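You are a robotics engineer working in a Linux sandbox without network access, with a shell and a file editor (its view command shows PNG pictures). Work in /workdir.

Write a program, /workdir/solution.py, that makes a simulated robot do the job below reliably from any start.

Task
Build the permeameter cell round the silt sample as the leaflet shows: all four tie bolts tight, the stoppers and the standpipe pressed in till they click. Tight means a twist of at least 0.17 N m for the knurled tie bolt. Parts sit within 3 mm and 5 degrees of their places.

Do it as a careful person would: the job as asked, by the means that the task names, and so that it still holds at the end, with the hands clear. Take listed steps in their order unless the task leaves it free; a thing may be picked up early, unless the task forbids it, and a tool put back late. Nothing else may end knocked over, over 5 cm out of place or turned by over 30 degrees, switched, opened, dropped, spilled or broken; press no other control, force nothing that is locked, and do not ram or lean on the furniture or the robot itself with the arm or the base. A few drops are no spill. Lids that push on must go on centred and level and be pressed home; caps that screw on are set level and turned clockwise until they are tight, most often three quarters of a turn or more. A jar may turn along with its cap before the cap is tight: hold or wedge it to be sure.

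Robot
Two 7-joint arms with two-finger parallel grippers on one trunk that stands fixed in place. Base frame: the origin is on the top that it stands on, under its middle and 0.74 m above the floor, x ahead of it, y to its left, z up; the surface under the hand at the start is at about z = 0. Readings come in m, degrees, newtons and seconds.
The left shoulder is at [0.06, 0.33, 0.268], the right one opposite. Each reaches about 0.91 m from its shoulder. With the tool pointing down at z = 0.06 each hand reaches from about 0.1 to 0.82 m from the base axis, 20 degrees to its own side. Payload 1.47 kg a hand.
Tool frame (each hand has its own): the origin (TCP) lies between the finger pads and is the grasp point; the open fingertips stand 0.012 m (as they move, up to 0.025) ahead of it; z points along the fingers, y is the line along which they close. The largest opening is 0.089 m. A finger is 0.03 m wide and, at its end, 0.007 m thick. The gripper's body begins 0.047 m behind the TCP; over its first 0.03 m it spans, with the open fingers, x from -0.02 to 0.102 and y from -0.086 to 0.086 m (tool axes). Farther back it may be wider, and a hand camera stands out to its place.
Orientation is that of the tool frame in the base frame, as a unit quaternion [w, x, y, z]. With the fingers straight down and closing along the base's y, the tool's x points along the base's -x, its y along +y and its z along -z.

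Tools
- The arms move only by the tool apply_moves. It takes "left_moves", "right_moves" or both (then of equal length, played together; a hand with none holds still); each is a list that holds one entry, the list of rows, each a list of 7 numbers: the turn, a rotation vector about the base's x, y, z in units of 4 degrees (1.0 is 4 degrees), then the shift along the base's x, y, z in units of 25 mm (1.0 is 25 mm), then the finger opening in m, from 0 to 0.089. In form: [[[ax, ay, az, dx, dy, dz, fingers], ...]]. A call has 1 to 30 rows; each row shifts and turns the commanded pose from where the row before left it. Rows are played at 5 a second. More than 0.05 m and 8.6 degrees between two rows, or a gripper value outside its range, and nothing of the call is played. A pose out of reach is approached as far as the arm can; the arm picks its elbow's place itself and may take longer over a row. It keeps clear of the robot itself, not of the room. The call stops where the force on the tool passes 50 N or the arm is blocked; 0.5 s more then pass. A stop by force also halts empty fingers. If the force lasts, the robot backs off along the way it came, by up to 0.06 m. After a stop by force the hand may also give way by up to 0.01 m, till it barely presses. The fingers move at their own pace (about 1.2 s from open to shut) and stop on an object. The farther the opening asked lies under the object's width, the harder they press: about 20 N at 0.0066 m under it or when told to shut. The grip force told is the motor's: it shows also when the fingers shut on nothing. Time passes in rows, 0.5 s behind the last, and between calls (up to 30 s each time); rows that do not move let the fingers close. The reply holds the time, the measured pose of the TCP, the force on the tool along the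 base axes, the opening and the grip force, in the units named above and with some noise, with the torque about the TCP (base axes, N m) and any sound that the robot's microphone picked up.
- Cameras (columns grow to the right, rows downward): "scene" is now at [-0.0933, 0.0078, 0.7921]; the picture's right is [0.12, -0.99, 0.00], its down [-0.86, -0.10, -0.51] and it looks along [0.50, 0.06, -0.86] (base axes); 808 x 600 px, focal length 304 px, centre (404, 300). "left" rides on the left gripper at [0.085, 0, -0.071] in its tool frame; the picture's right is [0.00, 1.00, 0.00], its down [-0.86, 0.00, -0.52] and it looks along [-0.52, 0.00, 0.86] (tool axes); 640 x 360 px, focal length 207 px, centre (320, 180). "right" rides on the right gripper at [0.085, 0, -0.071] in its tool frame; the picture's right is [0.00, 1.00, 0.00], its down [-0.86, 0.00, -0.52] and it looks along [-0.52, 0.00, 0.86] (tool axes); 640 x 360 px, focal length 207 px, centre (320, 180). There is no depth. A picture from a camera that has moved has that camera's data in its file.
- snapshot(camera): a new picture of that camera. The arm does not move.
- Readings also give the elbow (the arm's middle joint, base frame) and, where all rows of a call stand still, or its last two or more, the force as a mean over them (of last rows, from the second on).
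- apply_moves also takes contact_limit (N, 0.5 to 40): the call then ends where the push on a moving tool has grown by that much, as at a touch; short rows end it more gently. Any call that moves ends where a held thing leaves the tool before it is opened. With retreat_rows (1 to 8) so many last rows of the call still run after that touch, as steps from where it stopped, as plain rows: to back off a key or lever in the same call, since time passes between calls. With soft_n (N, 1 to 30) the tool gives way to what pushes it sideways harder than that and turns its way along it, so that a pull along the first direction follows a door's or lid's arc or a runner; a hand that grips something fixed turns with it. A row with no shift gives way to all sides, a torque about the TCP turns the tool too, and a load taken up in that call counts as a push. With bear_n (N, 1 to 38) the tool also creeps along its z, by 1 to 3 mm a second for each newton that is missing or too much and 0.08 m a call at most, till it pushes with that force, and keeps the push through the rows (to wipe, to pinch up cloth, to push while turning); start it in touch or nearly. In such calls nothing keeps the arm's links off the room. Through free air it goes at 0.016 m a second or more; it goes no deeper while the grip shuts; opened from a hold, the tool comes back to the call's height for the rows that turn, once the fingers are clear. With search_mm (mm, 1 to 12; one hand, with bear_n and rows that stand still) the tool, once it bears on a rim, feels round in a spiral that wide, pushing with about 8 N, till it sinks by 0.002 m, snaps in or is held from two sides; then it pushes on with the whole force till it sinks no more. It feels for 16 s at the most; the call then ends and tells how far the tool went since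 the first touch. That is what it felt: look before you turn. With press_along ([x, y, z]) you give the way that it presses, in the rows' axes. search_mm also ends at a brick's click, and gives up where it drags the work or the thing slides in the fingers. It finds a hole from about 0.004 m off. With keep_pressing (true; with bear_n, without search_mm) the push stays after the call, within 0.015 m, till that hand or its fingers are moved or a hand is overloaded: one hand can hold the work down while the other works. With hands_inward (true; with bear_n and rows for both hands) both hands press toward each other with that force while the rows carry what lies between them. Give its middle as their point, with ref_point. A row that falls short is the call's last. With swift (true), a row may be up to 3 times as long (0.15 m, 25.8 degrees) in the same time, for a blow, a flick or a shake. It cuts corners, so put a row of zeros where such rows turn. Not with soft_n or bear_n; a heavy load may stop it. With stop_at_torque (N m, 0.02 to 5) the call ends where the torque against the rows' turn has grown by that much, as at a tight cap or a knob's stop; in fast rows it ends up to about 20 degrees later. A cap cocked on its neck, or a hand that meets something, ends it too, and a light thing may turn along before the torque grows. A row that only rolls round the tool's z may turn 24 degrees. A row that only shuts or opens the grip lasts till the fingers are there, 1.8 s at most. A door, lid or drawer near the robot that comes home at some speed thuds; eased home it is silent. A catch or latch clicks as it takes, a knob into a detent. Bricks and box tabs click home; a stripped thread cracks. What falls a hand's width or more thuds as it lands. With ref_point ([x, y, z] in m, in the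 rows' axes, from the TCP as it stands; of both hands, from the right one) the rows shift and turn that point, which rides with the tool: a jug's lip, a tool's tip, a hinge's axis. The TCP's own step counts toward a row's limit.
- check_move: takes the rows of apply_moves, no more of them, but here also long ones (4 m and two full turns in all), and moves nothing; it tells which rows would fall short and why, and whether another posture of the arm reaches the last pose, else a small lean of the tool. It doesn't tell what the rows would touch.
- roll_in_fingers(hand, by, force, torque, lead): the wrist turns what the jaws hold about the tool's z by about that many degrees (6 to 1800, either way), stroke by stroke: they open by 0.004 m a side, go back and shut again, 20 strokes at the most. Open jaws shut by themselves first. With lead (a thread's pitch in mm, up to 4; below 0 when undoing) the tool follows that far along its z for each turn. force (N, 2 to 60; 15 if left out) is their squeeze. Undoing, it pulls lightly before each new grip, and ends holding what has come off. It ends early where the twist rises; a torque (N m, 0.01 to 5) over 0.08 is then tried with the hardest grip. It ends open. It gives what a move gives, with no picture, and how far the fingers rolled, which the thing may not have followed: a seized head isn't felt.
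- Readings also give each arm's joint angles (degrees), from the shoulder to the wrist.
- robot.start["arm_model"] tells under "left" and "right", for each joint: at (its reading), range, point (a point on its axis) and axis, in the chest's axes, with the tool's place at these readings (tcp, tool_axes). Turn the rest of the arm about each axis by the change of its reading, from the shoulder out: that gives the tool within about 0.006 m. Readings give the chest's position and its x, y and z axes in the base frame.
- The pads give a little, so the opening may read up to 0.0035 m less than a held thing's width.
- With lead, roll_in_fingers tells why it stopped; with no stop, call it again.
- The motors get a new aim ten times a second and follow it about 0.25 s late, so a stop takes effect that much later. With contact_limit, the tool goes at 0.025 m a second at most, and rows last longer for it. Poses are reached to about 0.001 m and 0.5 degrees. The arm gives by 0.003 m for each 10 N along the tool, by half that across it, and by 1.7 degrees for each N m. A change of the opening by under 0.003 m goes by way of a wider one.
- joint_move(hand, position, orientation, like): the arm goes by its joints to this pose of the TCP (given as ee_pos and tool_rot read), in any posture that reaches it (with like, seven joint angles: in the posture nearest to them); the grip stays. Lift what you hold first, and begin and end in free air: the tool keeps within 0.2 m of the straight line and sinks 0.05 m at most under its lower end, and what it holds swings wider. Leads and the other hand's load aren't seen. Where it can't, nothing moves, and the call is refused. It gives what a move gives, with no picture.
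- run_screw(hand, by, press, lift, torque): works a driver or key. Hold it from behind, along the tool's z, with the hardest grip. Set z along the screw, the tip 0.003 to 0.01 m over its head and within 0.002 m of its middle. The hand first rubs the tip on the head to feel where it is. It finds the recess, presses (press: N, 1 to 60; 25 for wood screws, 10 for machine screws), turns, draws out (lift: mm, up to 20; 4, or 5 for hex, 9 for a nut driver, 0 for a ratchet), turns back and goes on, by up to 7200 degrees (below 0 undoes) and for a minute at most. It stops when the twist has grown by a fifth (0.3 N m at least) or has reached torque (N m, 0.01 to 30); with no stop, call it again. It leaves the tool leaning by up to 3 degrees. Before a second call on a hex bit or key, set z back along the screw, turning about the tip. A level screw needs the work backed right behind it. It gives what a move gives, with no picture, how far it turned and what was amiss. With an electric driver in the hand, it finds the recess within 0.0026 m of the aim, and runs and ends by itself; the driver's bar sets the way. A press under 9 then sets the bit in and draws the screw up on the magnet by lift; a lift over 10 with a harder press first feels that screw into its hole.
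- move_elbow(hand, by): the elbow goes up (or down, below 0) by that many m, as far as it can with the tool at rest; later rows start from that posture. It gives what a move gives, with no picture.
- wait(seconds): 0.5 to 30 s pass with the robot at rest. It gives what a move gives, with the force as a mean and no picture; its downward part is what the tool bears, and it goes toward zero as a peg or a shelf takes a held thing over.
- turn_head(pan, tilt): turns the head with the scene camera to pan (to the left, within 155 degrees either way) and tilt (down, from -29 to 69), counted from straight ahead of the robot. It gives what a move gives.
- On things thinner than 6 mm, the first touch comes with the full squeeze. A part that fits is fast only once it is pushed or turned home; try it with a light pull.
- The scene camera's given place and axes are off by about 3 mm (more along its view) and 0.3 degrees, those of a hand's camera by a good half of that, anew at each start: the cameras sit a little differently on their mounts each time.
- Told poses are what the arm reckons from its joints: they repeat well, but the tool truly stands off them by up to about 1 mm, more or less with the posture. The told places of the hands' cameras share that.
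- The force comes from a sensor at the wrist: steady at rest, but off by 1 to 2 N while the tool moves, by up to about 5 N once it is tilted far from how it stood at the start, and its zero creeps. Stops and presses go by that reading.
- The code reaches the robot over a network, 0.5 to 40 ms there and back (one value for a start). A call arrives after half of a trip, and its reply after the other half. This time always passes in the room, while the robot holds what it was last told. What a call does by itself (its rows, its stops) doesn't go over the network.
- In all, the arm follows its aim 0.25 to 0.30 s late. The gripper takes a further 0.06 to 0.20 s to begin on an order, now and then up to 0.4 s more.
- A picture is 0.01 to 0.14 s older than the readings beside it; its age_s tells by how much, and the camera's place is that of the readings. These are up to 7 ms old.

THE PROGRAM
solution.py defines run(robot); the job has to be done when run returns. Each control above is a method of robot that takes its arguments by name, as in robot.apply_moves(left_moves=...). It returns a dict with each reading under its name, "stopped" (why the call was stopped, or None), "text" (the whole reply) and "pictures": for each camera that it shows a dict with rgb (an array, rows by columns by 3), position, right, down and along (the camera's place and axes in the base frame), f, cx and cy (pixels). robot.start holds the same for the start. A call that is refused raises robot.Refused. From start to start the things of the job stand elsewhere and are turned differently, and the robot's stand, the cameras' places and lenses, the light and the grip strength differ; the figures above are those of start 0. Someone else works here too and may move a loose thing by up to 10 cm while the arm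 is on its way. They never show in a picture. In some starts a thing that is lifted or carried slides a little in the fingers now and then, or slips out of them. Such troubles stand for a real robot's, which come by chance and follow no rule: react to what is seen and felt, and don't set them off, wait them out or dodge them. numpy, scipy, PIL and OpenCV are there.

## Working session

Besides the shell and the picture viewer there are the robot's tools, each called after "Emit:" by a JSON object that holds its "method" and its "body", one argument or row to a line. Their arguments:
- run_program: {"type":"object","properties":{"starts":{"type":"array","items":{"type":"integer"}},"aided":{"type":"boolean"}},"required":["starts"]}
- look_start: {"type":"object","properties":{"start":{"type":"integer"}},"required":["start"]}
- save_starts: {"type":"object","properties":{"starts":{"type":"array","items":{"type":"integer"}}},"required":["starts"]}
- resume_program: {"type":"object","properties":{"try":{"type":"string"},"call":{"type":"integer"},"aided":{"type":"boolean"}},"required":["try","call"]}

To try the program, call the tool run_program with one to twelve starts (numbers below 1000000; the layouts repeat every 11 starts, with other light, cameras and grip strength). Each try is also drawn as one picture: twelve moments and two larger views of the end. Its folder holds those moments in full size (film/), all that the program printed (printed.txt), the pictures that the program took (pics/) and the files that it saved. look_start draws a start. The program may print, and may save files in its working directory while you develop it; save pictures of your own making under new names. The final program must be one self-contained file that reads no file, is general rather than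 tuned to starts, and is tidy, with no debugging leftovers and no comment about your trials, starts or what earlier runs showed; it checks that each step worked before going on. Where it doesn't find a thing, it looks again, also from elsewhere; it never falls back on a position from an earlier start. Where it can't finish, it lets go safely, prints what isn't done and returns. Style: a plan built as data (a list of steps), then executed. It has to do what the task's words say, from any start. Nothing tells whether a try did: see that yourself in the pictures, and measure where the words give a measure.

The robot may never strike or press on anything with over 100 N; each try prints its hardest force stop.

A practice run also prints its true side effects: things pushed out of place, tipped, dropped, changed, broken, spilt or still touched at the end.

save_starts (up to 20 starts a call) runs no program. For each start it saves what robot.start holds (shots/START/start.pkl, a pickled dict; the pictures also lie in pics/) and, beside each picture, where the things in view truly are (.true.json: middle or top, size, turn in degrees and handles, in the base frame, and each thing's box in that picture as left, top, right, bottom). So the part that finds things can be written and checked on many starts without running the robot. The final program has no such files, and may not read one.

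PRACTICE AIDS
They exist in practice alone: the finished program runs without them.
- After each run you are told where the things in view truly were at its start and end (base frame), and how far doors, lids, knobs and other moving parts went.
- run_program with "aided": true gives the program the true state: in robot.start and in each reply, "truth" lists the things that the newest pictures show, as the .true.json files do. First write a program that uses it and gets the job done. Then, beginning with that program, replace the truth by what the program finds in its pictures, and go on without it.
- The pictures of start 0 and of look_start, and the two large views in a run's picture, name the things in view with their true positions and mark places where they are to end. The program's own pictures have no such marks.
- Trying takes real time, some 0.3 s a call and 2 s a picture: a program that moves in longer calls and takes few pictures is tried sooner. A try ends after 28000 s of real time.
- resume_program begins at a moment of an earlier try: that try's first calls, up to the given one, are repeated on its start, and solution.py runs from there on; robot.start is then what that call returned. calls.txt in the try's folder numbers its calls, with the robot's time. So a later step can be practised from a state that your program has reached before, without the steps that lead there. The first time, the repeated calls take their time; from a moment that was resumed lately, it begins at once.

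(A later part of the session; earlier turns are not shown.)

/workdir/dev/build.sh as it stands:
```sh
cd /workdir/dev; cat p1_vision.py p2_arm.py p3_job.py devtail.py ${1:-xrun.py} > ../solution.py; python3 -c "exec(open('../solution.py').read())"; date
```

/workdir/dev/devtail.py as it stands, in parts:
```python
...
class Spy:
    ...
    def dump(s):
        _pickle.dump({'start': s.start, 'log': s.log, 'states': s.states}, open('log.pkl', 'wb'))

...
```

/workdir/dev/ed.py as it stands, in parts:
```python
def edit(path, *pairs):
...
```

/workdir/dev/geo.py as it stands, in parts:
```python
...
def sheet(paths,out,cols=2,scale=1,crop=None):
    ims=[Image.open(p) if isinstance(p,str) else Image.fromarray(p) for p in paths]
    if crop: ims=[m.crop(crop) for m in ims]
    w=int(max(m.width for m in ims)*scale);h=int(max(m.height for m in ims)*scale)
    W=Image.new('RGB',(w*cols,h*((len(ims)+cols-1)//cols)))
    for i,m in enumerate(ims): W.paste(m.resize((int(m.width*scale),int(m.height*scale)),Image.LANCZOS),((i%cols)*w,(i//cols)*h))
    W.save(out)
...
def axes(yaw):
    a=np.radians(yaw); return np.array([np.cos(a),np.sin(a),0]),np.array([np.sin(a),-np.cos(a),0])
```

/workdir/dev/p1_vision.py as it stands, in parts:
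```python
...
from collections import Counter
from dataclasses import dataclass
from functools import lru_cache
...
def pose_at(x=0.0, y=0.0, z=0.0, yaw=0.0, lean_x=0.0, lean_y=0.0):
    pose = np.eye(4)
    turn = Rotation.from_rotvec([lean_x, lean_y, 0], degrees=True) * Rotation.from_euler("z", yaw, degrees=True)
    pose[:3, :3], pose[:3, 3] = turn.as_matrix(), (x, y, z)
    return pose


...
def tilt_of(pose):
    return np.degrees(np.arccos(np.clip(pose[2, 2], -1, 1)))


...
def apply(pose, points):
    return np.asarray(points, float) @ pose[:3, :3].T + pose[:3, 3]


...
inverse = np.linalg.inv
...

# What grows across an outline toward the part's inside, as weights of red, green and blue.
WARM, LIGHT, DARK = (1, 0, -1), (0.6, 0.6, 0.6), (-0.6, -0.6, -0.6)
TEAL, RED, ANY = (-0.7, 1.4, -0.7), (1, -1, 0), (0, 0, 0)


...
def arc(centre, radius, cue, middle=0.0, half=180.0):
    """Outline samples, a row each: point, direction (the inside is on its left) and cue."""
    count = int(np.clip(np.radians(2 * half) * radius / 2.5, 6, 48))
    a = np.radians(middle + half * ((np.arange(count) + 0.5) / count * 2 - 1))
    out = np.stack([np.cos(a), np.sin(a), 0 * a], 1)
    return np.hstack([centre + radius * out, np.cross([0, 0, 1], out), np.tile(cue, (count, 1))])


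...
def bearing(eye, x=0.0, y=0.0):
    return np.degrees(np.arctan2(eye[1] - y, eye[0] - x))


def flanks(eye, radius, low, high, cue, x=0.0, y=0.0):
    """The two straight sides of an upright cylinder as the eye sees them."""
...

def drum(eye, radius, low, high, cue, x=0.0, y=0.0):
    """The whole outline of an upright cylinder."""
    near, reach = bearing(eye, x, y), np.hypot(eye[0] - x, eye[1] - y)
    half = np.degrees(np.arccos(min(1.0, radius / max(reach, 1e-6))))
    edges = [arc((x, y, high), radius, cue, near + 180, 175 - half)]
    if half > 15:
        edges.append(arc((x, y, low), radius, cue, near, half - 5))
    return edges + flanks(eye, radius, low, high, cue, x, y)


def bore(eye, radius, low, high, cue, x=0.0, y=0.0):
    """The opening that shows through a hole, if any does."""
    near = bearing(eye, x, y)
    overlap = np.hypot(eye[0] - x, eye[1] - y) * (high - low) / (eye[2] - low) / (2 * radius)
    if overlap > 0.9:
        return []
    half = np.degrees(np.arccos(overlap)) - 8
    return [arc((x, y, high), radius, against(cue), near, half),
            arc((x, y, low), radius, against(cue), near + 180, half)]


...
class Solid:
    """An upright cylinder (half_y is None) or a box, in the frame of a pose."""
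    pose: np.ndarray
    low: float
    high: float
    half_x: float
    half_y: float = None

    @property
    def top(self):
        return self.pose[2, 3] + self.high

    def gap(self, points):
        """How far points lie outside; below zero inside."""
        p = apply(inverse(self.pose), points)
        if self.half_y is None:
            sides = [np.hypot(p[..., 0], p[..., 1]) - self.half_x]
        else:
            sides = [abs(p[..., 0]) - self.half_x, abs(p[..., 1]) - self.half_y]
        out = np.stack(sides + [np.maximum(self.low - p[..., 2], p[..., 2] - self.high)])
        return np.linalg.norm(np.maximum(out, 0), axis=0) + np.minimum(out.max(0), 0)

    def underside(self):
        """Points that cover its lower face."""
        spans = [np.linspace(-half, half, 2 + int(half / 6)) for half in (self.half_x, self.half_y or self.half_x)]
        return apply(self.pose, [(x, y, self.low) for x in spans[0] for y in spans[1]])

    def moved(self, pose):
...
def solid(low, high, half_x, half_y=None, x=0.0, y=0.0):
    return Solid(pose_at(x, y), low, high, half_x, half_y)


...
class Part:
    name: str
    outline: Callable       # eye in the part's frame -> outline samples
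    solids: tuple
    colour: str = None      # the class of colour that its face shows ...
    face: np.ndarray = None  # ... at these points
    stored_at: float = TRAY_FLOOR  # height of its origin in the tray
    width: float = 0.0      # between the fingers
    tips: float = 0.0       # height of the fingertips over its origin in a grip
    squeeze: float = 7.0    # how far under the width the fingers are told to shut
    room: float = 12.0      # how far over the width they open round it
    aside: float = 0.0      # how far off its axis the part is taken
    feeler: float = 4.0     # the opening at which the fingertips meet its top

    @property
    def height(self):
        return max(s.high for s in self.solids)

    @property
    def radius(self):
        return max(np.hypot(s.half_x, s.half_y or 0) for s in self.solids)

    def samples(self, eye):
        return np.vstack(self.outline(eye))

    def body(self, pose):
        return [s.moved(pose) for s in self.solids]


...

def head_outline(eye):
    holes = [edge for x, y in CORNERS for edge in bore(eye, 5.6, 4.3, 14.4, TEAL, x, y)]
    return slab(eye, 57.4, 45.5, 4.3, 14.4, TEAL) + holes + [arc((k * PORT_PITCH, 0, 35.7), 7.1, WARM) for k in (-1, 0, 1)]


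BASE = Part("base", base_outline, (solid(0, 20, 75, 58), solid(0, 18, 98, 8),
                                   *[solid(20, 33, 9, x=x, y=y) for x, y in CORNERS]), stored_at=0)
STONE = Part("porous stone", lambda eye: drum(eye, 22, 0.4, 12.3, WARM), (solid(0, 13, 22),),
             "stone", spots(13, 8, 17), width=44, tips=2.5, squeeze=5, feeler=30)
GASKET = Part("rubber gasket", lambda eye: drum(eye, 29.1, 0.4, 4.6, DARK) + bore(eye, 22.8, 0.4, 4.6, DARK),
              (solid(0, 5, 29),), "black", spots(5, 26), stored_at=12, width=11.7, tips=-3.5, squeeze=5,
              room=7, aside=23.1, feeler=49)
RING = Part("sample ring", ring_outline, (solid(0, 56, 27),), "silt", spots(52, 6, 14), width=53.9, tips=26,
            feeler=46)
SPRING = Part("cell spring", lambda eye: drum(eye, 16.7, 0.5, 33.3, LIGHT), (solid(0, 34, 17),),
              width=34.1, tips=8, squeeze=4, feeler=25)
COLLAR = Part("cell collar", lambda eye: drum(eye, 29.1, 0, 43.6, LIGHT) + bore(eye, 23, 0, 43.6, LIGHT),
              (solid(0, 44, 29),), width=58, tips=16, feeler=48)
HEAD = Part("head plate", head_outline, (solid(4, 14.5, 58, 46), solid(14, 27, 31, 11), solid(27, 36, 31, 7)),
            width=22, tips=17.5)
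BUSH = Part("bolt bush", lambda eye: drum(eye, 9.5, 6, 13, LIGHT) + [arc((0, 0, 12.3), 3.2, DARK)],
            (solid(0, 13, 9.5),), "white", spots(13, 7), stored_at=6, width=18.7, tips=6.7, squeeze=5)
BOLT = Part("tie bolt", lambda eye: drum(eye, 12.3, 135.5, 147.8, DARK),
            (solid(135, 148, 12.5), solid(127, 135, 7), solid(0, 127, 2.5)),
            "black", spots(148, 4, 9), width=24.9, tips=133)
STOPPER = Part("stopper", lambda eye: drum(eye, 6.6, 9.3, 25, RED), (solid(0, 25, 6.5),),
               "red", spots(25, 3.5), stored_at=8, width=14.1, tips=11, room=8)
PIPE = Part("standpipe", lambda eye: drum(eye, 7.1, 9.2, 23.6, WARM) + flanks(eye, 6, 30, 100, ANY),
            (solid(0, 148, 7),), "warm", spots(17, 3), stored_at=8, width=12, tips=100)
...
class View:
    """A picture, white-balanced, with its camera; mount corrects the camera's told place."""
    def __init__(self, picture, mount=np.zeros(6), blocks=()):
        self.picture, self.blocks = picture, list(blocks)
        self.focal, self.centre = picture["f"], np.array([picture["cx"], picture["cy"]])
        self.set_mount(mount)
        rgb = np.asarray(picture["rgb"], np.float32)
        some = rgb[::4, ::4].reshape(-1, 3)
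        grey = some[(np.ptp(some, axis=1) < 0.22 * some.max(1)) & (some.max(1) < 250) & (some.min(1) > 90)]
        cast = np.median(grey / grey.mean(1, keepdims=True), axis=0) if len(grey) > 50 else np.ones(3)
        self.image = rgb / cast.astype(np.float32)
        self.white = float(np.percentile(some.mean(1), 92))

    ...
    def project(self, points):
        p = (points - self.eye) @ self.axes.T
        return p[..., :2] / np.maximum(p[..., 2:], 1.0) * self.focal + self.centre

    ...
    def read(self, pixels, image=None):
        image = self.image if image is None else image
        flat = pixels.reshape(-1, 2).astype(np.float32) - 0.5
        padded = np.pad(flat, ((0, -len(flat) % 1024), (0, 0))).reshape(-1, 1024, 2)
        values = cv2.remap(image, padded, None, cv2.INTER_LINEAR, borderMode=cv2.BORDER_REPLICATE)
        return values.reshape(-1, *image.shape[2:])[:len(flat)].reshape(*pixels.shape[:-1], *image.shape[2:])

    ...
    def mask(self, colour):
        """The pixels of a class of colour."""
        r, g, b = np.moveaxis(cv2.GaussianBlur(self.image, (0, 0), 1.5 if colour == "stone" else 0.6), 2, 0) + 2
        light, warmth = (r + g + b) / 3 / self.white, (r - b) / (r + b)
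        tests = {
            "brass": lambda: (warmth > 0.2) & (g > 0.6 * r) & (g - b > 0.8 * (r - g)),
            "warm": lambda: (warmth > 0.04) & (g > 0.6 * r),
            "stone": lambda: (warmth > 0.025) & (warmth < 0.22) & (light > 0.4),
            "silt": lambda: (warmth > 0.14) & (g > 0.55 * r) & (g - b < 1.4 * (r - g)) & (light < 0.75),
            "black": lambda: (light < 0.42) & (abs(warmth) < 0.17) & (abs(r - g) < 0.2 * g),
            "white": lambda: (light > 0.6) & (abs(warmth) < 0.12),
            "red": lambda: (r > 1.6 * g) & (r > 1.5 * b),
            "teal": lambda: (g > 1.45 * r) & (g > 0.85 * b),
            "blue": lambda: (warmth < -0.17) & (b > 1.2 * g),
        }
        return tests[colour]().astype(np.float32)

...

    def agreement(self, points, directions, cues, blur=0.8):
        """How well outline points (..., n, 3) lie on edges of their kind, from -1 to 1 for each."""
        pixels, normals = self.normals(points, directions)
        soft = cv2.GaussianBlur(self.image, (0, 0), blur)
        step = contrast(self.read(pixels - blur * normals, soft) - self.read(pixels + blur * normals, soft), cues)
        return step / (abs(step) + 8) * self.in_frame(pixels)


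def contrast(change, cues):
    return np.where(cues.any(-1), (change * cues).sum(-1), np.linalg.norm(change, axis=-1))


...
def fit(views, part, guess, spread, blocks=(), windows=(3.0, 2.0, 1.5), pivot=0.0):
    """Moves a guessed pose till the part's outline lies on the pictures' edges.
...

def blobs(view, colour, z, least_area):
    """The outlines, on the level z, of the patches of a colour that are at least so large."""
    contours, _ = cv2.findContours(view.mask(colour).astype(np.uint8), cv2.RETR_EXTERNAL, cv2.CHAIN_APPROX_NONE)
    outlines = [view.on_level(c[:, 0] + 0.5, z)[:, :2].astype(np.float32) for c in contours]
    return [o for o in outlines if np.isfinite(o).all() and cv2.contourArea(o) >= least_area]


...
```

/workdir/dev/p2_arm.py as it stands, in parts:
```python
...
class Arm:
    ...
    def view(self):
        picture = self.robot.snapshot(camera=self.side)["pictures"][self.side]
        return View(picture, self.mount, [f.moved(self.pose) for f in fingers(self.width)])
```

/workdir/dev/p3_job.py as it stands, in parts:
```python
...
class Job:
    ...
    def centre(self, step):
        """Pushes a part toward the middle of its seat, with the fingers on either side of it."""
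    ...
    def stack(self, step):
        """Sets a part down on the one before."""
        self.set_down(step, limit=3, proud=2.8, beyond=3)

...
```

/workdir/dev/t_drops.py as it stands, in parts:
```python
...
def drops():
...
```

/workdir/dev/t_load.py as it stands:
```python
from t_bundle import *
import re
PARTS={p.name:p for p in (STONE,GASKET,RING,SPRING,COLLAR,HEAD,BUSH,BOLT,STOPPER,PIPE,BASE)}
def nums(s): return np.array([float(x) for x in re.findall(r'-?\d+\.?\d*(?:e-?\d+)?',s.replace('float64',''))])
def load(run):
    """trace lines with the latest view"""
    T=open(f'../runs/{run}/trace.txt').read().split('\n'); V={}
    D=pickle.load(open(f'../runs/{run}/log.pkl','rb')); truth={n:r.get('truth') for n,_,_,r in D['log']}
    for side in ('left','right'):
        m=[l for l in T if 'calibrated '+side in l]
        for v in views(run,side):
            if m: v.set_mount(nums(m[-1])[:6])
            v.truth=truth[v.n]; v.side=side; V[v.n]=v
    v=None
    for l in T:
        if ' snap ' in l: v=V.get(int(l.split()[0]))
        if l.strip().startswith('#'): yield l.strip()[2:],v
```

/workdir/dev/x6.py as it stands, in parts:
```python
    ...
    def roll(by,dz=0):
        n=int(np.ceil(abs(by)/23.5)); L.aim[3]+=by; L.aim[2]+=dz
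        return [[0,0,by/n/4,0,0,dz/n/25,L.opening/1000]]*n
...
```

View /tmp/a.png

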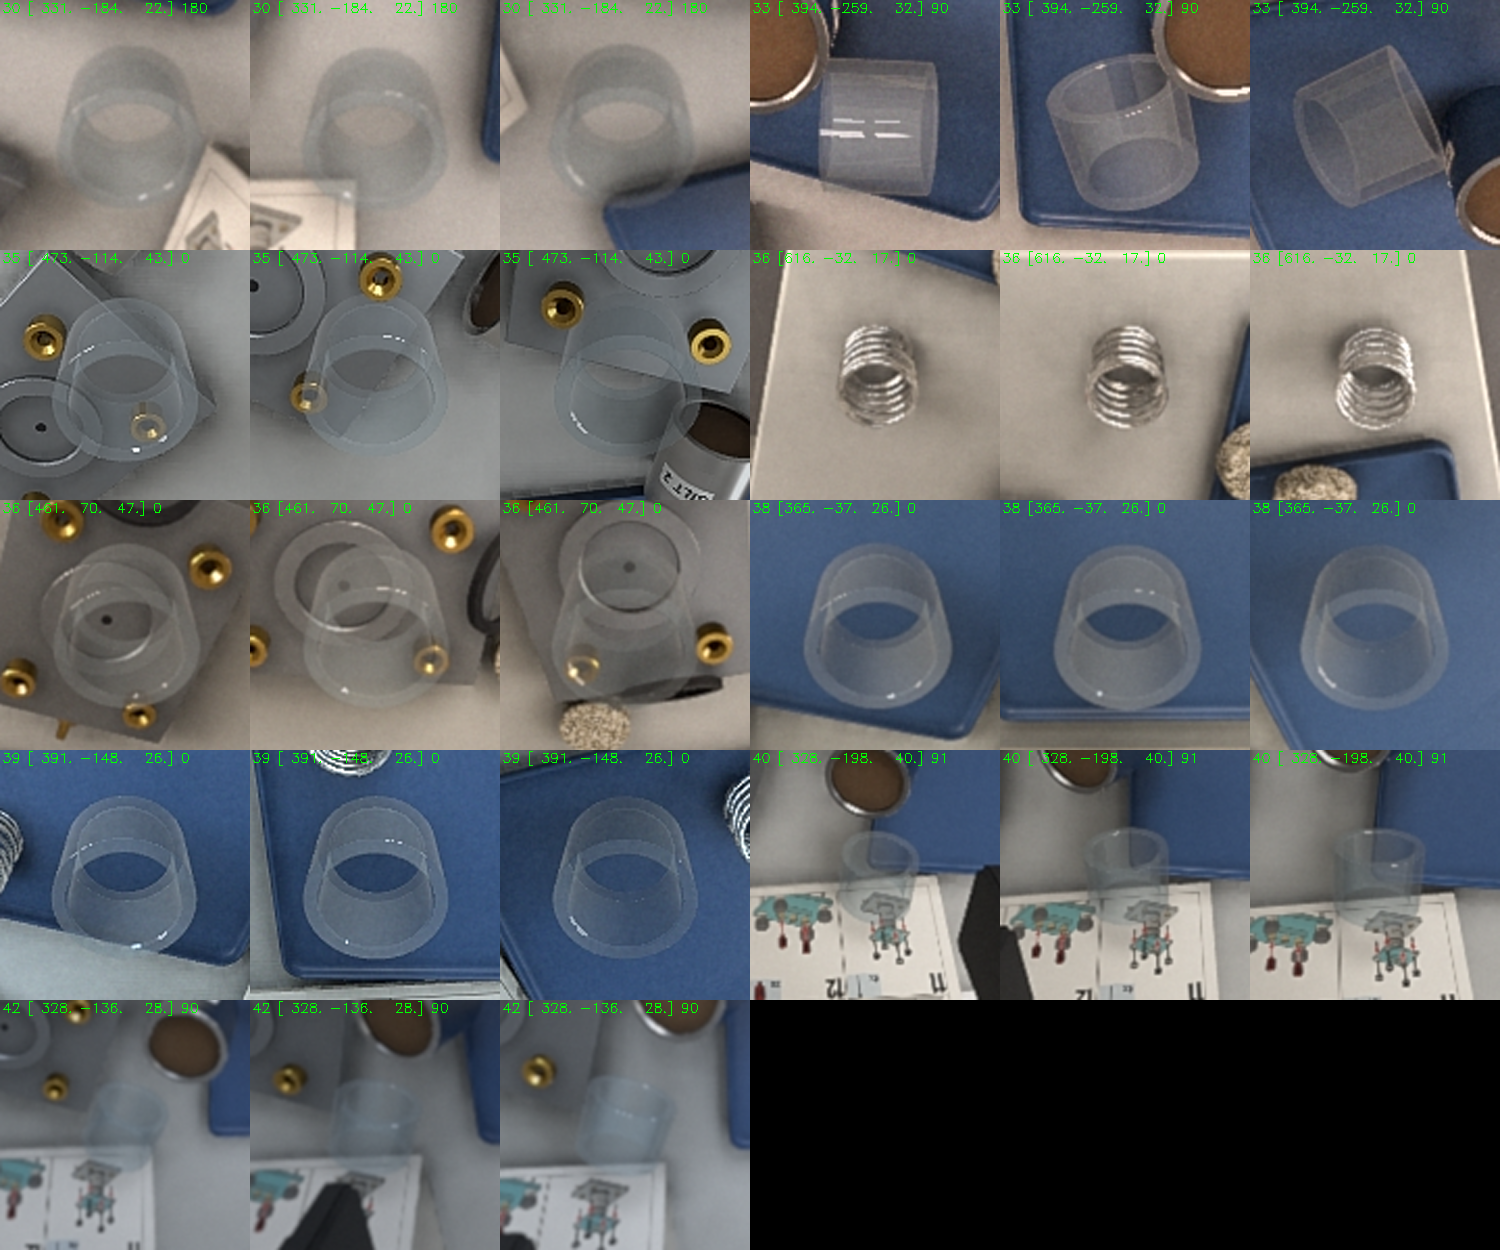

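```bash
cd /workdir/dev; cp p1_vision.py p1_v19.py; cp p3_job.py p3_v19.py; python3 - <<'E'
from ed import edit
edit('p1_vision.py',
('def drum(eye','def bore(eye'),
'''def drum(eye, radius, low, high, cue, x=0.0, y=0.0):
    """The whole outline of a cylinder, for an eye that is over its lower end."""
    near, reach = bearing(eye, x, y), np.hypot(eye[0] - x, eye[1] - y)
    half = np.degrees(np.arccos(min(1.0, radius / max(reach, 1e-6))))
    edges = flanks(eye, radius, low, high, cue, x, y)
    if eye[2] > high:
        edges.append(arc((x, y, high), radius, cue, near + 180, 175 - half))
    elif half > 15:
        edges.append(arc((x, y, high), radius, cue, near, half - 5) * [1, 1, 1, -1, -1, -1, *np.ones(len(cue))])
    if half > 15:
        edges.append(arc((x, y, low), radius, cue, near, half - 5))
    return edges


''')
E
cat ed.py; grep -n "def bore" -B6 p1_vision.py | head -20
cat > t_cache.py <<'E'
from t_drops import *
D=drops()
for d in D:
    for k in ('far','near'): d[k]=[dict(picture=v.picture,eye=v.eye,axes=v.axes,hand=v.hand,truth=v.truth,blocks=[(b.pose,b.low,b.high,b.half_x,b.half_y) for b in v.blocks]) for v in d[k]]
    d['part']=d['part'].name
pickle.dump(D,open('drops.pkl','wb')); print(len(D))
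E
python3 t_cache.py
```

```text
def edit(path, *pairs):
    s=open(path).read()
    for a,b in zip(pairs[::2],pairs[1::2]):
        if isinstance(a,tuple):
            assert s.count(a[0])==1,(s.count(a[0]),a[0]); i=s.index(a[0]); j=s.index(a[1],i); s=s[:i]+b+s[j:]
        else:
            assert s.count(a)==1,(s.count(a),a); s=s.replace(a,b)
    open(path,'w').write(s)
122-        edges.append(arc((x, y, high), radius, cue, near, half - 5) * [1, 1, 1, -1, -1, -1, *np.ones(len(cue))])
123-    if half > 15:
124-        edges.append(arc((x, y, low), radius, cue, near, half - 5))
125-    return edges
126-
127-
128:def bore(eye, radius, low, high, cue, x=0.0, y=0.0):
44
```

```bash
cd /workdir/dev; cat > t_d.py <<'E'
import pickle,sys,time
exec(open('p1_vision.py').read()+open('p2_arm.py').read())
np.set_printoptions(precision=2,suppress=True,linewidth=160)
PARTS={p.name:p for p in (STONE,GASKET,RING,SPRING,COLLAR,HEAD,BUSH,BOLT,STOPPER,PIPE,BASE)}
def mk(s):
    v=View(s['picture'],blocks=[Solid(*b) for b in s['blocks']]); v.eye,v.axes,v.truth=s['eye'],s['axes'],s['truth']; return v
def cases(f='drops.pkl'):
    for d in pickle.load(open(f,'rb')):
        d['part']=PARTS[d['part']]; d['c']=1000*np.array(d['true']['centre']); d['tilt']=d['true']['tilt']
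        yield d
def known_of(d,views):
    S=BASE.body(d['base']); seen=[]
    for v in views:
        for t in v.truth:
            c=1000*np.array(t['centre'])
            if np.linalg.norm(c-d['c'])<4 or 'base' in t['name'] or any(np.linalg.norm(c-s)<3 for s in seen): continue
            seen.append(c); lo,hi=1000*np.array(t['foot_top_z']); S.append(Solid(pose_at(*c[:2]),max(lo,0),min(hi,c[2]+500*t['size'][2]),500*min(t['size'][:2])))
    return S
E
cat > t_tmp.py <<'E'
from t_d import *
from geo import sheet
ims=[]
for d in cases():
    if d['part'] in (STONE,SPRING) and d['run'][-2:] in ('30','36','42','38','40'):
        for s in (d['far'][1],(d['near'] or d['far'])[1]):
            v=mk(s); L=v.image.mean(2); k=cv2.getStructuringElement(cv2.MORPH_ELLIPSE,(5,5))
            R=cv2.morphologyEx(L,cv2.MORPH_CLOSE,k)-cv2.morphologyEx(L,cv2.MORPH_OPEN,k)
            W=v.image[...,0]-v.image[...,2]
            u=np.clip(v.project(d['c']).astype(int),0,[640,360]); h=45
            for im in (v.image,np.dstack([R*4]*3),np.dstack([W*4+100]*3)):
                im=np.pad(np.clip(im,0,255).astype(np.uint8),((100,100),(100,100),(0,0)))
                ims.append(cv2.resize(im[u[1]+100-h:u[1]+100+h,u[0]+100-h:u[0]+100+h],(135,135),interpolation=cv2.INTER_CUBIC))
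sheet(ims,'/tmp/a.png',12)
E
python3 t_tmp.py
```

```text
(no output)
```

View /tmp/a.png

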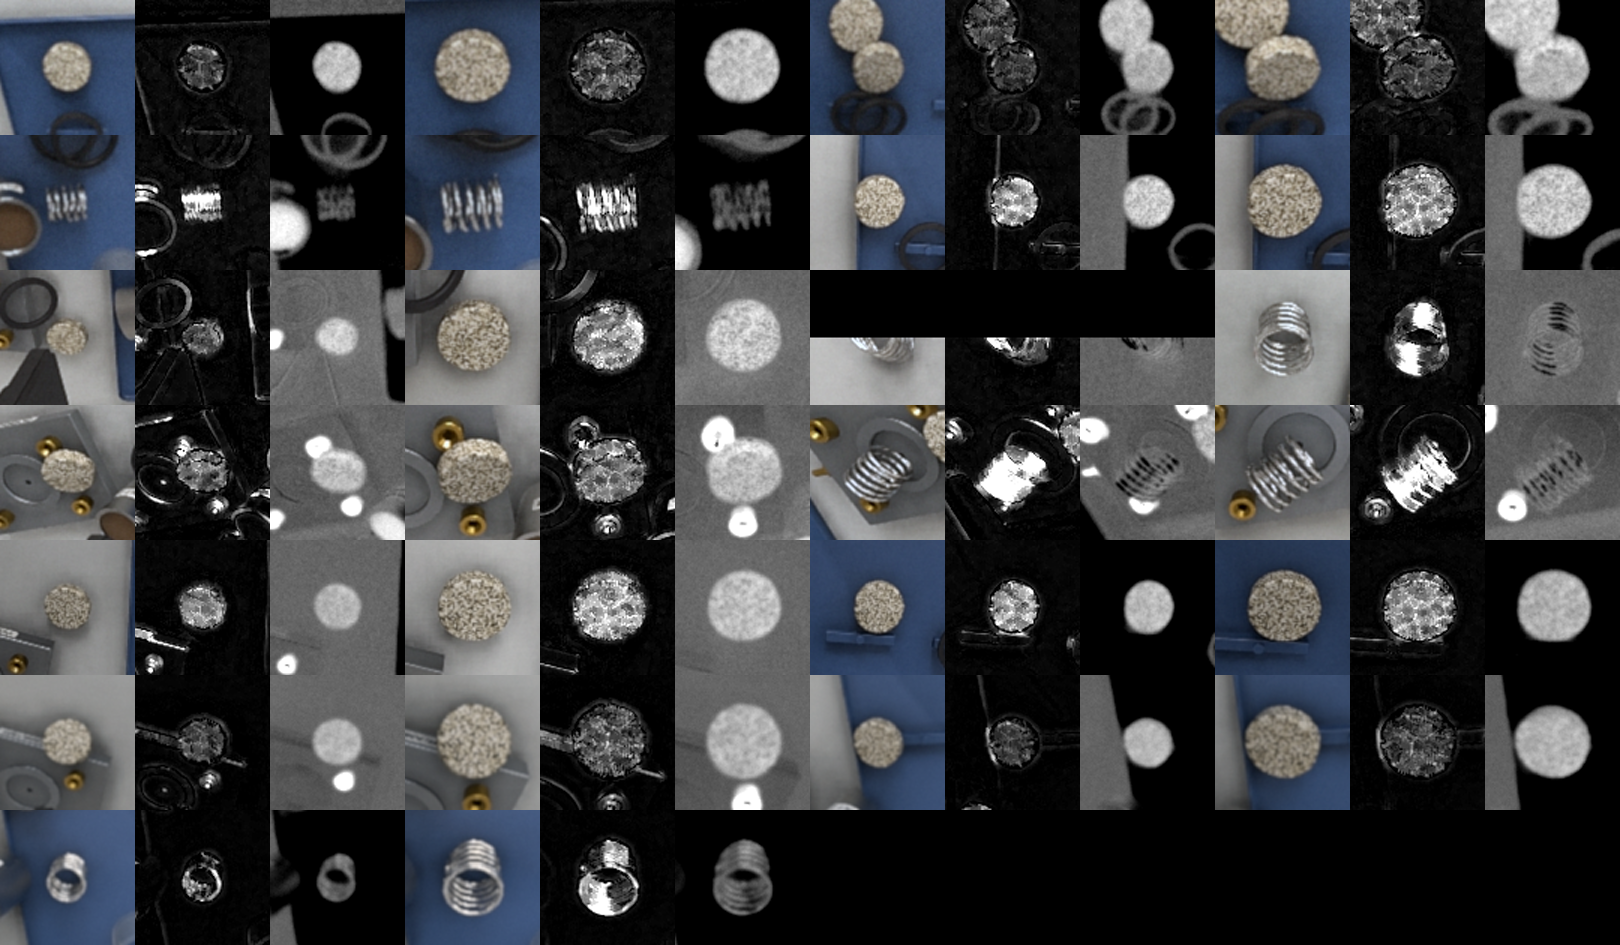

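```bash
cd /workdir/dev; python3 - <<'E'
from ed import edit
edit('p1_vision.py',
'from dataclasses import dataclass','from dataclasses import dataclass, replace',
'''# What grows across an outline toward the part's inside, as weights of red, green and blue.
WARM, LIGHT, DARK = (1, 0, -1), (0.6, 0.6, 0.6), (-0.6, -0.6, -0.6)
TEAL, RED, ANY = (-0.7, 1.4, -0.7), (1, -1, 0), (0, 0, 0)
''','''# What grows across an outline toward the part's inside, as weights of red, green, blue and roughness.
WARM, LIGHT, DARK = (1, 0, -1, 0), (0.6, 0.6, 0.6, 0), (-0.6, -0.6, -0.6, 0)
TEAL, RED, ROUGH, ANY = (-0.7, 1.4, -0.7, 0), (1, -1, 0, 0), (0, 0, 0, 1), (0, 0, 0, 0)
''',
'''        edges.append(arc((x, y, high), radius, cue, near, half - 5) * [1, 1, 1, -1, -1, -1, *np.ones(len(cue))])
''','''        edges.append(arc((x, y, high), radius, cue, near, half - 5) * np.repeat([1, -1, 1], [3, 3, 4]))
''',
'''    if overlap > 0.9:
''','''    if overlap > 0.9 or eye[2] < high:
''',
'''    feeler: float = 4.0     # the opening at which the fingertips meet its top
''','''    feeler: float = 4.0     # the opening at which the fingertips meet its top
    anywhere: Callable = None   # its outline in any posture and on any ground, where that is another
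    reversible: bool = False    # whether it is the same upside down
''',
'''    def samples(self, eye):
        return np.vstack(self.outline(eye))
''','''    @property
    def astray(self):
        """The part as it shows out of its place."""
        return replace(self, outline=self.anywhere or self.outline)

    def samples(self, eye):
        if self.reversible and eye[2] < self.height / 2:
            over = pose_at(z=self.height, lean_x=180)
            samples = self.samples(apply(over, eye))
            return np.hstack([apply(over, samples[:, :3]), samples[:, 3:6] @ over[:3, :3], samples[:, 6:]])
        return np.vstack(self.outline(eye))
''',
'''def head_outline(eye):''','''def ring_anywhere(eye):
    return drum(eye, 27, 0.3, 55.7, ANY) + bore(eye, 22.8, 52, 55.7, ANY)


def collar_outline(eye, cue=LIGHT):
    return drum(eye, 29.1, 0, 43.6, cue) + bore(eye, 23, 0, 43.6, cue)


def head_outline(eye):''',
'squeeze=5, feeler=30)','squeeze=5, feeler=30, reversible=True)',
'aside=23.1, feeler=49)','aside=23.1, feeler=49, reversible=True)',
'            feeler=46)','            feeler=46, anywhere=ring_anywhere, reversible=True)',
'squeeze=4, feeler=25)','squeeze=4, feeler=25, anywhere=lambda eye: drum(eye, 16.7, 0.5, 33.3, ROUGH),\n              reversible=True)',
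'''COLLAR = Part("cell collar", lambda eye: drum(eye, 29.1, 0, 43.6, LIGHT) + bore(eye, 23, 0, 43.6, LIGHT),
              (solid(0, 44, 29),), width=58, tips=16, feeler=48)''',
'''COLLAR = Part("cell collar", collar_outline, (solid(0, 44, 29),), width=58, tips=16, feeler=48,
              anywhere=lambda eye: collar_outline(eye, ANY), reversible=True)''',
'''        self.image = rgb / cast.astype(np.float32)
''','''        grey, speck = rgb.mean(2), cv2.getStructuringElement(cv2.MORPH_ELLIPSE, (5, 5))
        roughness = cv2.morphologyEx(grey, cv2.MORPH_CLOSE, speck) - cv2.morphologyEx(grey, cv2.MORPH_OPEN, speck)
        self.image = np.dstack([rgb / cast.astype(np.float32), np.minimum(1.5 * roughness, 50)])
''',
'''        grey = some[(np.ptp(some, axis=1) < 0.22 * some.max(1)) & (some.max(1) < 250) & (some.min(1) > 90)]
        cast = np.median(grey / grey.mean(1, keepdims=True), axis=0) if len(grey) > 50 else np.ones(3)
''','''        pale = some[(np.ptp(some, axis=1) < 0.22 * some.max(1)) & (some.max(1) < 250) & (some.min(1) > 90)]
        cast = np.median(pale / pale.mean(1, keepdims=True), axis=0) if len(pale) > 50 else np.ones(3)
''',
'r, g, b = np.moveaxis(','r, g, b, _ = np.moveaxis(',
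'np.linalg.norm(change, axis=-1))','np.linalg.norm(change[..., :3], axis=-1))',
'''    def agreement(self''','''    @lru_cache(12)
    def edge_maps(self, cue, spread):
        """For each of 16 ways that an outline may face: how much of an edge of that kind is near each pixel."""
        soft = cv2.GaussianBlur(self.image, (0, 0), 1.0)
        by_row, by_column = np.gradient(-2.5 * soft, axis=(0, 1))
        steps = [contrast(np.float32(np.cos(a)) * by_column + np.float32(np.sin(a)) * by_row, np.float32(cue))
                 for a in np.arange(16) * np.pi / 8]
        steps = np.maximum(steps - (not any(cue)) * 1.5 * np.roll(steps, 4, 0), 0)
        maps = np.array([cv2.dilate(step / (step + 6), np.ones((spread, spread))) for step in steps], np.float32)
        maps[:, [0, -1]] = maps[:, :, [0, -1]] = 0.2
        return maps

    def agreement(self''',
'''def blobs(view''','''def votes(view, part, posture, places, spread):
    """How well a part shows in a posture, shifted to each of some places that lie close together."""
    pose = pose_at(*places.mean(0)) @ posture
    samples = part.samples(apply(inverse(pose), view.eye))[::2]
    normals = view.normals(apply(pose, samples[:, :3]), samples[:, 3:6] @ pose[:3, :3].T)[1]
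    ways = np.round(np.arctan2(normals[:, 1], normals[:, 0]) * 8 / np.pi).astype(int)
    cue = tuple(samples[0, 6:])
    ways += 8 * (samples[:, 6:] != cue).any(1)
    p = np.float32((places - view.eye) @ view.axes.T)[:, None] + np.float32(apply(posture, samples[:, :3]) @ view.axes.T)
    maps, scale = view.edge_maps(cue, spread), view.focal / np.maximum(p[..., 2], 1)
    rows, columns = (np.clip(p[..., k] * scale + float(view.centre[k]), 0, maps.shape[2 - k] - 1).astype(int) for k in (1, 0))
    return maps[ways % 16, rows, columns].mean(1)


def blobs(view''')
E
cat > t_tum.py <<'E'
from t_d import *
def postures(part):
    out=[]
    for tilt,count in ((0,1),(22,6),(45,10),(68,12),(90,24)):
        for a in np.arange(count//(1+(tilt==90)))*2*np.pi/count:
            t=np.radians(tilt)
            out.append(pose_at(z=part.radius*np.sin(t)+part.height/2*np.cos(t),lean_x=tilt*np.cos(a),lean_y=tilt*np.sin(a))@pose_at(z=-part.height/2))
    return out
def middle(part,pose): return apply(pose,(0,0,part.height/2))
def stray(views,part,places,known,most=8):
    part=part.astray; P=postures(part); hits=[]
    tiles=(places[:,:2]//90)@[1,1000]
    S=np.zeros((len(P),len(places)))
    for t in np.unique(tiles):
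        k=tiles==t
        S[:,k]=[np.mean([votes(v,part,p,places[k],3) for v in views],0) for p in P]
    C=places[None]+np.array([middle(part,p) for p in P])[:,None]
    out=[]
    for _ in range(most):
        i,j=np.unravel_index(S.argmax(),S.shape); s0=S[i,j]; pose=pose_at(*places[j])@P[i]
        near=np.linalg.norm(C-C[i,j],axis=2)<12
        S[near&(np.array([abs(p[:3,2]@P[i][:3,2]) for p in P])>0.85)[:,None]]=0; S[near]*=0.93
        f=fit(views,part,pose,(4,4,4,0,12,12),known,(3.0,2.5,2.0,1.5),pivot=part.height/2)
        s1=np.mean([votes(v,part,f.pose,np.zeros((1,3)),1)[0] for v in views])
        out.append((s1,s0,f))
    return sorted(out,key=lambda o:-o[0])
def grid(c,reach,floors,known,part):
    span=np.arange(-reach,reach+1,3.0); pl=np.stack(np.meshgrid(c[0]+span,c[1]+span,floors),-1).reshape(-1,3)
    pl=pl[pl[:,0]>290]
    for s in known: pl=pl[s.gap(pl+[0,0,min(part.height/2,8)])>(4 if s.half_y else 8)]
    return pl
if __name__=='__main__':
  for d in cases():
    part=d['part']
    if len(sys.argv)>1 and sys.argv[1] not in part.name: continue
    V=[mk(s) for s in d['far']]; K=known_of(d,V); t0=time.time()
    pl=grid(d['mid'],170,[2],K,part); b=grid(d['base'][:3,3],75,[22],K,part); pl=np.vstack([pl,b[K[0].gap(b-[0,0,5])<0]])
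    H=stray(V,part,pl,K); t1=time.time()-t0
    e=[np.linalg.norm(middle(part,f.pose)-d['c']) for _,_,f in H]; r=[k for k,x in enumerate(e) if x<10]; w=[k for k,x in enumerate(e) if x>=10]
    T=lambda f:min(tilt_of(f.pose),180-tilt_of(f.pose))
    print(d['run'][-2:],part.name[-6:],d['c'],min(d['tilt'],180-d['tilt']),'|',(f"rank {r[0]} s {H[r[0]][0]:.2f} {H[r[0]][1]:.2f} m {H[r[0]][2].match:.2f} err {e[r[0]]:.1f} tilt {T(H[r[0]][2]):.0f}" if r else 'MISSED'),'|',(f"false {H[w[0]][0]:.2f} {H[w[0]][1]:.2f} m {H[w[0]][2].match:.2f} {middle(part,H[w[0]][2].pose).round()}" if w else ''),f'{t1:.0f}s',flush=True)
E
(python3 t_tum.py stone; python3 t_tum.py gasket; python3 t_tum.py collar) > /tmp/o1 2>&1 & (python3 t_tum.py ring) > /tmp/o2 2>&1; wait; cat /tmp/o1 /tmp/o2
```

```text
30  stone [ 587. -299.   11.] 0 | rank 0 s 0.83 0.84 m 0.97 err 1.4 tilt 11 |  5s
30  stone [ 551. -317.   17.] 19 | rank 0 s 0.65 0.68 m 0.88 err 0.5 tilt 12 | false 0.52 0.58 m 0.99 [ 406. -255.   25.] 4s
35  stone [ 562. -218.   13.] 19 | rank 0 s 0.75 0.71 m 1.00 err 1.0 tilt 16 | false 0.44 0.54 m 0.00 [ 404. -305.   16.] 4s
35  stone [ 572. -355.   11.] 0 | rank 0 s 0.84 0.52 m 0.97 err 1.0 tilt 9 | false 0.63 0.53 m 0.57 [ 580. -347.   21.] 4s
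36  stone [ 563. -100.   14.] 11 | rank 0 s 0.74 0.75 m 0.99 err 2.1 tilt 13 | false 0.48 0.50 m 0.48 [ 572. -100.   21.] 4s
36  stone [417. -19.   7.] 0 | rank 0 s 0.66 0.46 m 0.92 err 2.0 tilt 5 | false 0.55 0.48 m 0.57 [428. -23.  16.] 4s
38  stone [495. 115.  34.] 18 | rank 0 s 0.57 0.63 m 0.74 err 1.2 tilt 21 | false 0.53 0.51 m 0.43 [504. 125.  37.] 4s
39  stone [530. -15.  19.] 41 | rank 0 s 0.75 0.66 m 0.92 err 1.7 tilt 39 | false 0.47 0.53 m 0.40 [542. -14.  33.] 4s
39  stone [ 552. -146.   11.] 0 | rank 0 s 0.87 0.87 m 1.00 err 0.5 tilt 0 | false 0.67 0.62 m 0.51 [ 560. -144.   22.] 4s
40  stone [ 497. -146.    7.] 0 | rank 0 s 0.68 0.69 m 0.97 err 0.9 tilt 3 | false 0.46 0.47 m 0.45 [ 506. -145.   20.] 5s
40  stone [ 540. -295.   11.] 0 | rank 0 s 0.78 0.78 m 0.95 err 2.9 tilt 12 |  5s
42  stone [ 468. -104.   19.] 42 | rank 0 s 0.66 0.54 m 0.92 err 1.0 tilt 7 | false 0.51 0.47 m 0.51 [ 445. -112.   26.] 5s
42  stone [ 506. -223.   16.] 15 | rank 0 s 0.82 0.51 m 0.99 err 0.8 tilt 21 |  5s
30 gasket [ 500. -319.   18.] 23 | MISSED | false 0.66 0.67 m 0.60 [ 430. -236.   21.] 7s
33 gasket [ 540. -249.   11.] 9 | rank 3 s 0.57 0.70 m 0.50 err 8.0 tilt 7 | false 0.62 0.70 m 0.64 [ 377. -204.   26.] 6s
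35 gasket [ 528. -300.   13.] 14 | rank 0 s 0.72 0.82 m 0.92 err 1.4 tilt 13 | false 0.67 0.67 m 0.73 [ 563. -100.   22.] 7s
36 gasket [472.  18.  28.] 31 | rank 0 s 0.88 0.69 m 0.96 err 1.5 tilt 31 | false 0.52 0.70 m 0.41 [458.  35.  50.] 7s
38 gasket [495.  35.  13.] 13 | rank 0 s 0.84 0.82 m 0.94 err 1.6 tilt 13 | false 0.57 0.64 m 0.40 [502.  32.  27.] 7s
39 gasket [513. -96.  13.] 22 | rank 0 s 0.90 0.91 m 1.00 err 0.7 tilt 22 | false 0.61 0.73 m 0.53 [518. -93.  21.] 7s
40 gasket [ 525. -133.   11.] 17 | rank 0 s 0.79 0.69 m 1.00 err 1.0 tilt 18 | false 0.58 0.62 m 0.50 [ 439. -200.   21.] 7s
42 gasket [ 480. -113.   20.] 40 | MISSED | false 0.55 0.65 m 0.58 [ 298. -125.   22.] 7s
30 collar [ 331. -184.   22.] 0 | rank 0 s 0.49 0.59 m 0.86 err 1.5 tilt 1 | false 0.41 0.53 m 0.43 [338. -73.  29.] 5s
33 collar [ 394. -259.   32.] 90 | rank 0 s 0.80 0.83 m 0.98 err 0.6 tilt 90 | false 0.43 0.57 m 0.52 [ 398. -258.   41.] 6s
35 collar [ 473. -114.   43.] 0 | rank 0 s 0.56 0.69 m 0.95 err 1.6 tilt 1 | false 0.38 0.48 m 0.57 [ 483. -115.   53.] 6s
36 collar [461.  70.  47.] 0 | rank 0 s 0.71 0.75 m 0.97 err 1.5 tilt 0 | false 0.44 0.58 m 0.50 [470.  67.  59.] 5s
38 collar [365. -37.  26.] 0 | rank 0 s 0.74 0.75 m 0.99 err 0.8 tilt 0 | false 0.36 0.55 m 0.45 [357. -40.  34.] 5s
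39 collar [ 391. -148.   26.] 0 | rank 0 s 0.79 0.85 m 0.99 err 0.5 tilt 0 | false 0.51 0.67 m 0.58 [ 289. -131.   29.] 6s
40 collar [ 328. -198.   40.] 89 | rank 0 s 0.51 0.66 m 0.80 err 2.0 tilt 88 | false 0.49 0.59 m 0.57 [ 285. -229.   34.] 6s
42 collar [ 328. -136.   28.] 90 | rank 3 s 0.37 0.52 m 0.56 err 2.5 tilt 22 | false 0.41 0.50 m 0.59 [319. -47.  32.] 6s
30 e ring [ 435. -249.   37.] 11 | rank 0 s 0.64 0.77 m 0.58 err 3.6 tilt 16 | false 0.55 0.64 m 0.53 [ 418. -257.   29.] 6s
30 spring [ 440. -302.   21.] 90 | rank 0 s 0.65 0.74 m 0.65 err 1.2 tilt 85 | false 0.38 0.53 m 0.43 [284. -71.  21.] 4s
33 e ring [ 448. -295.   32.] 0 | rank 0 s 0.73 0.84 m 0.78 err 1.5 tilt 1 | false 0.49 0.64 m 0.45 [ 435. -309.   43.] 6s
33 spring [ 429. -251.   21.] 90 | rank 0 s 0.67 0.68 m 0.68 err 1.8 tilt 82 | false 0.41 0.52 m 0.46 [ 431. -262.   23.] 4s
35 e ring [ 467. -175.   27.] 90 | rank 0 s 0.66 0.72 m 0.87 err 0.9 tilt 90 | false 0.44 0.58 m 0.47 [ 470. -186.   36.] 6s
35 spring [ 435. -358.   21.] 0 | rank 0 s 0.82 0.84 m 0.92 err 1.5 tilt 3 | false 0.39 0.50 m 0.42 [ 433. -205.   14.] 4s
36 e ring [ 474. -121.   31.] 90 | rank 0 s 0.61 0.73 m 0.71 err 2.4 tilt 87 | false 0.46 0.60 m 0.45 [ 486. -118.   43.] 6s
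36 spring [616. -32.  17.] 0 | MISSED | false 0.44 0.50 m 0.41 [284. -26.  23.] 4s
38 e ring [445.  61.  34.] 16 | rank 0 s 0.67 0.70 m 0.72 err 1.2 tilt 15 | false 0.52 0.63 m 0.51 [440.  71.  31.] 7s
38 spring [466. 178.  40.] 81 | rank 0 s 0.74 0.78 m 0.80 err 1.1 tilt 84 | false 0.43 0.51 m 0.32 [459. 183.  46.] 4s
39 e ring [331.  -1.  27.] 90 | rank 0 s 0.57 0.73 m 0.80 err 1.7 tilt 89 | false 0.47 0.69 m 0.50 [316.   3.  42.] 7s
39 spring [ 457. -139.   21.] 0 | rank 0 s 0.82 0.82 m 0.90 err 1.7 tilt 3 | false 0.63 0.61 m 0.65 [283. -97.  24.] 5s
40 e ring [ 427. -189.   36.] 23 | rank 0 s 0.71 0.79 m 0.79 err 0.9 tilt 22 | false 0.64 0.74 m 0.64 [ 423. -182.   29.] 7s
42 e ring [ 419. -184.   35.] 18 | rank 0 s 0.66 0.73 m 0.80 err 1.0 tilt 17 | false 0.58 0.70 m 0.61 [ 415. -177.   29.] 7s
42 spring [ 423. -253.   21.] 0 | rank 0 s 0.71 0.56 m 0.72 err 2.7 tilt 8 | false 0.36 0.49 m 0.36 [ 412. -255.   19.] 4s
```

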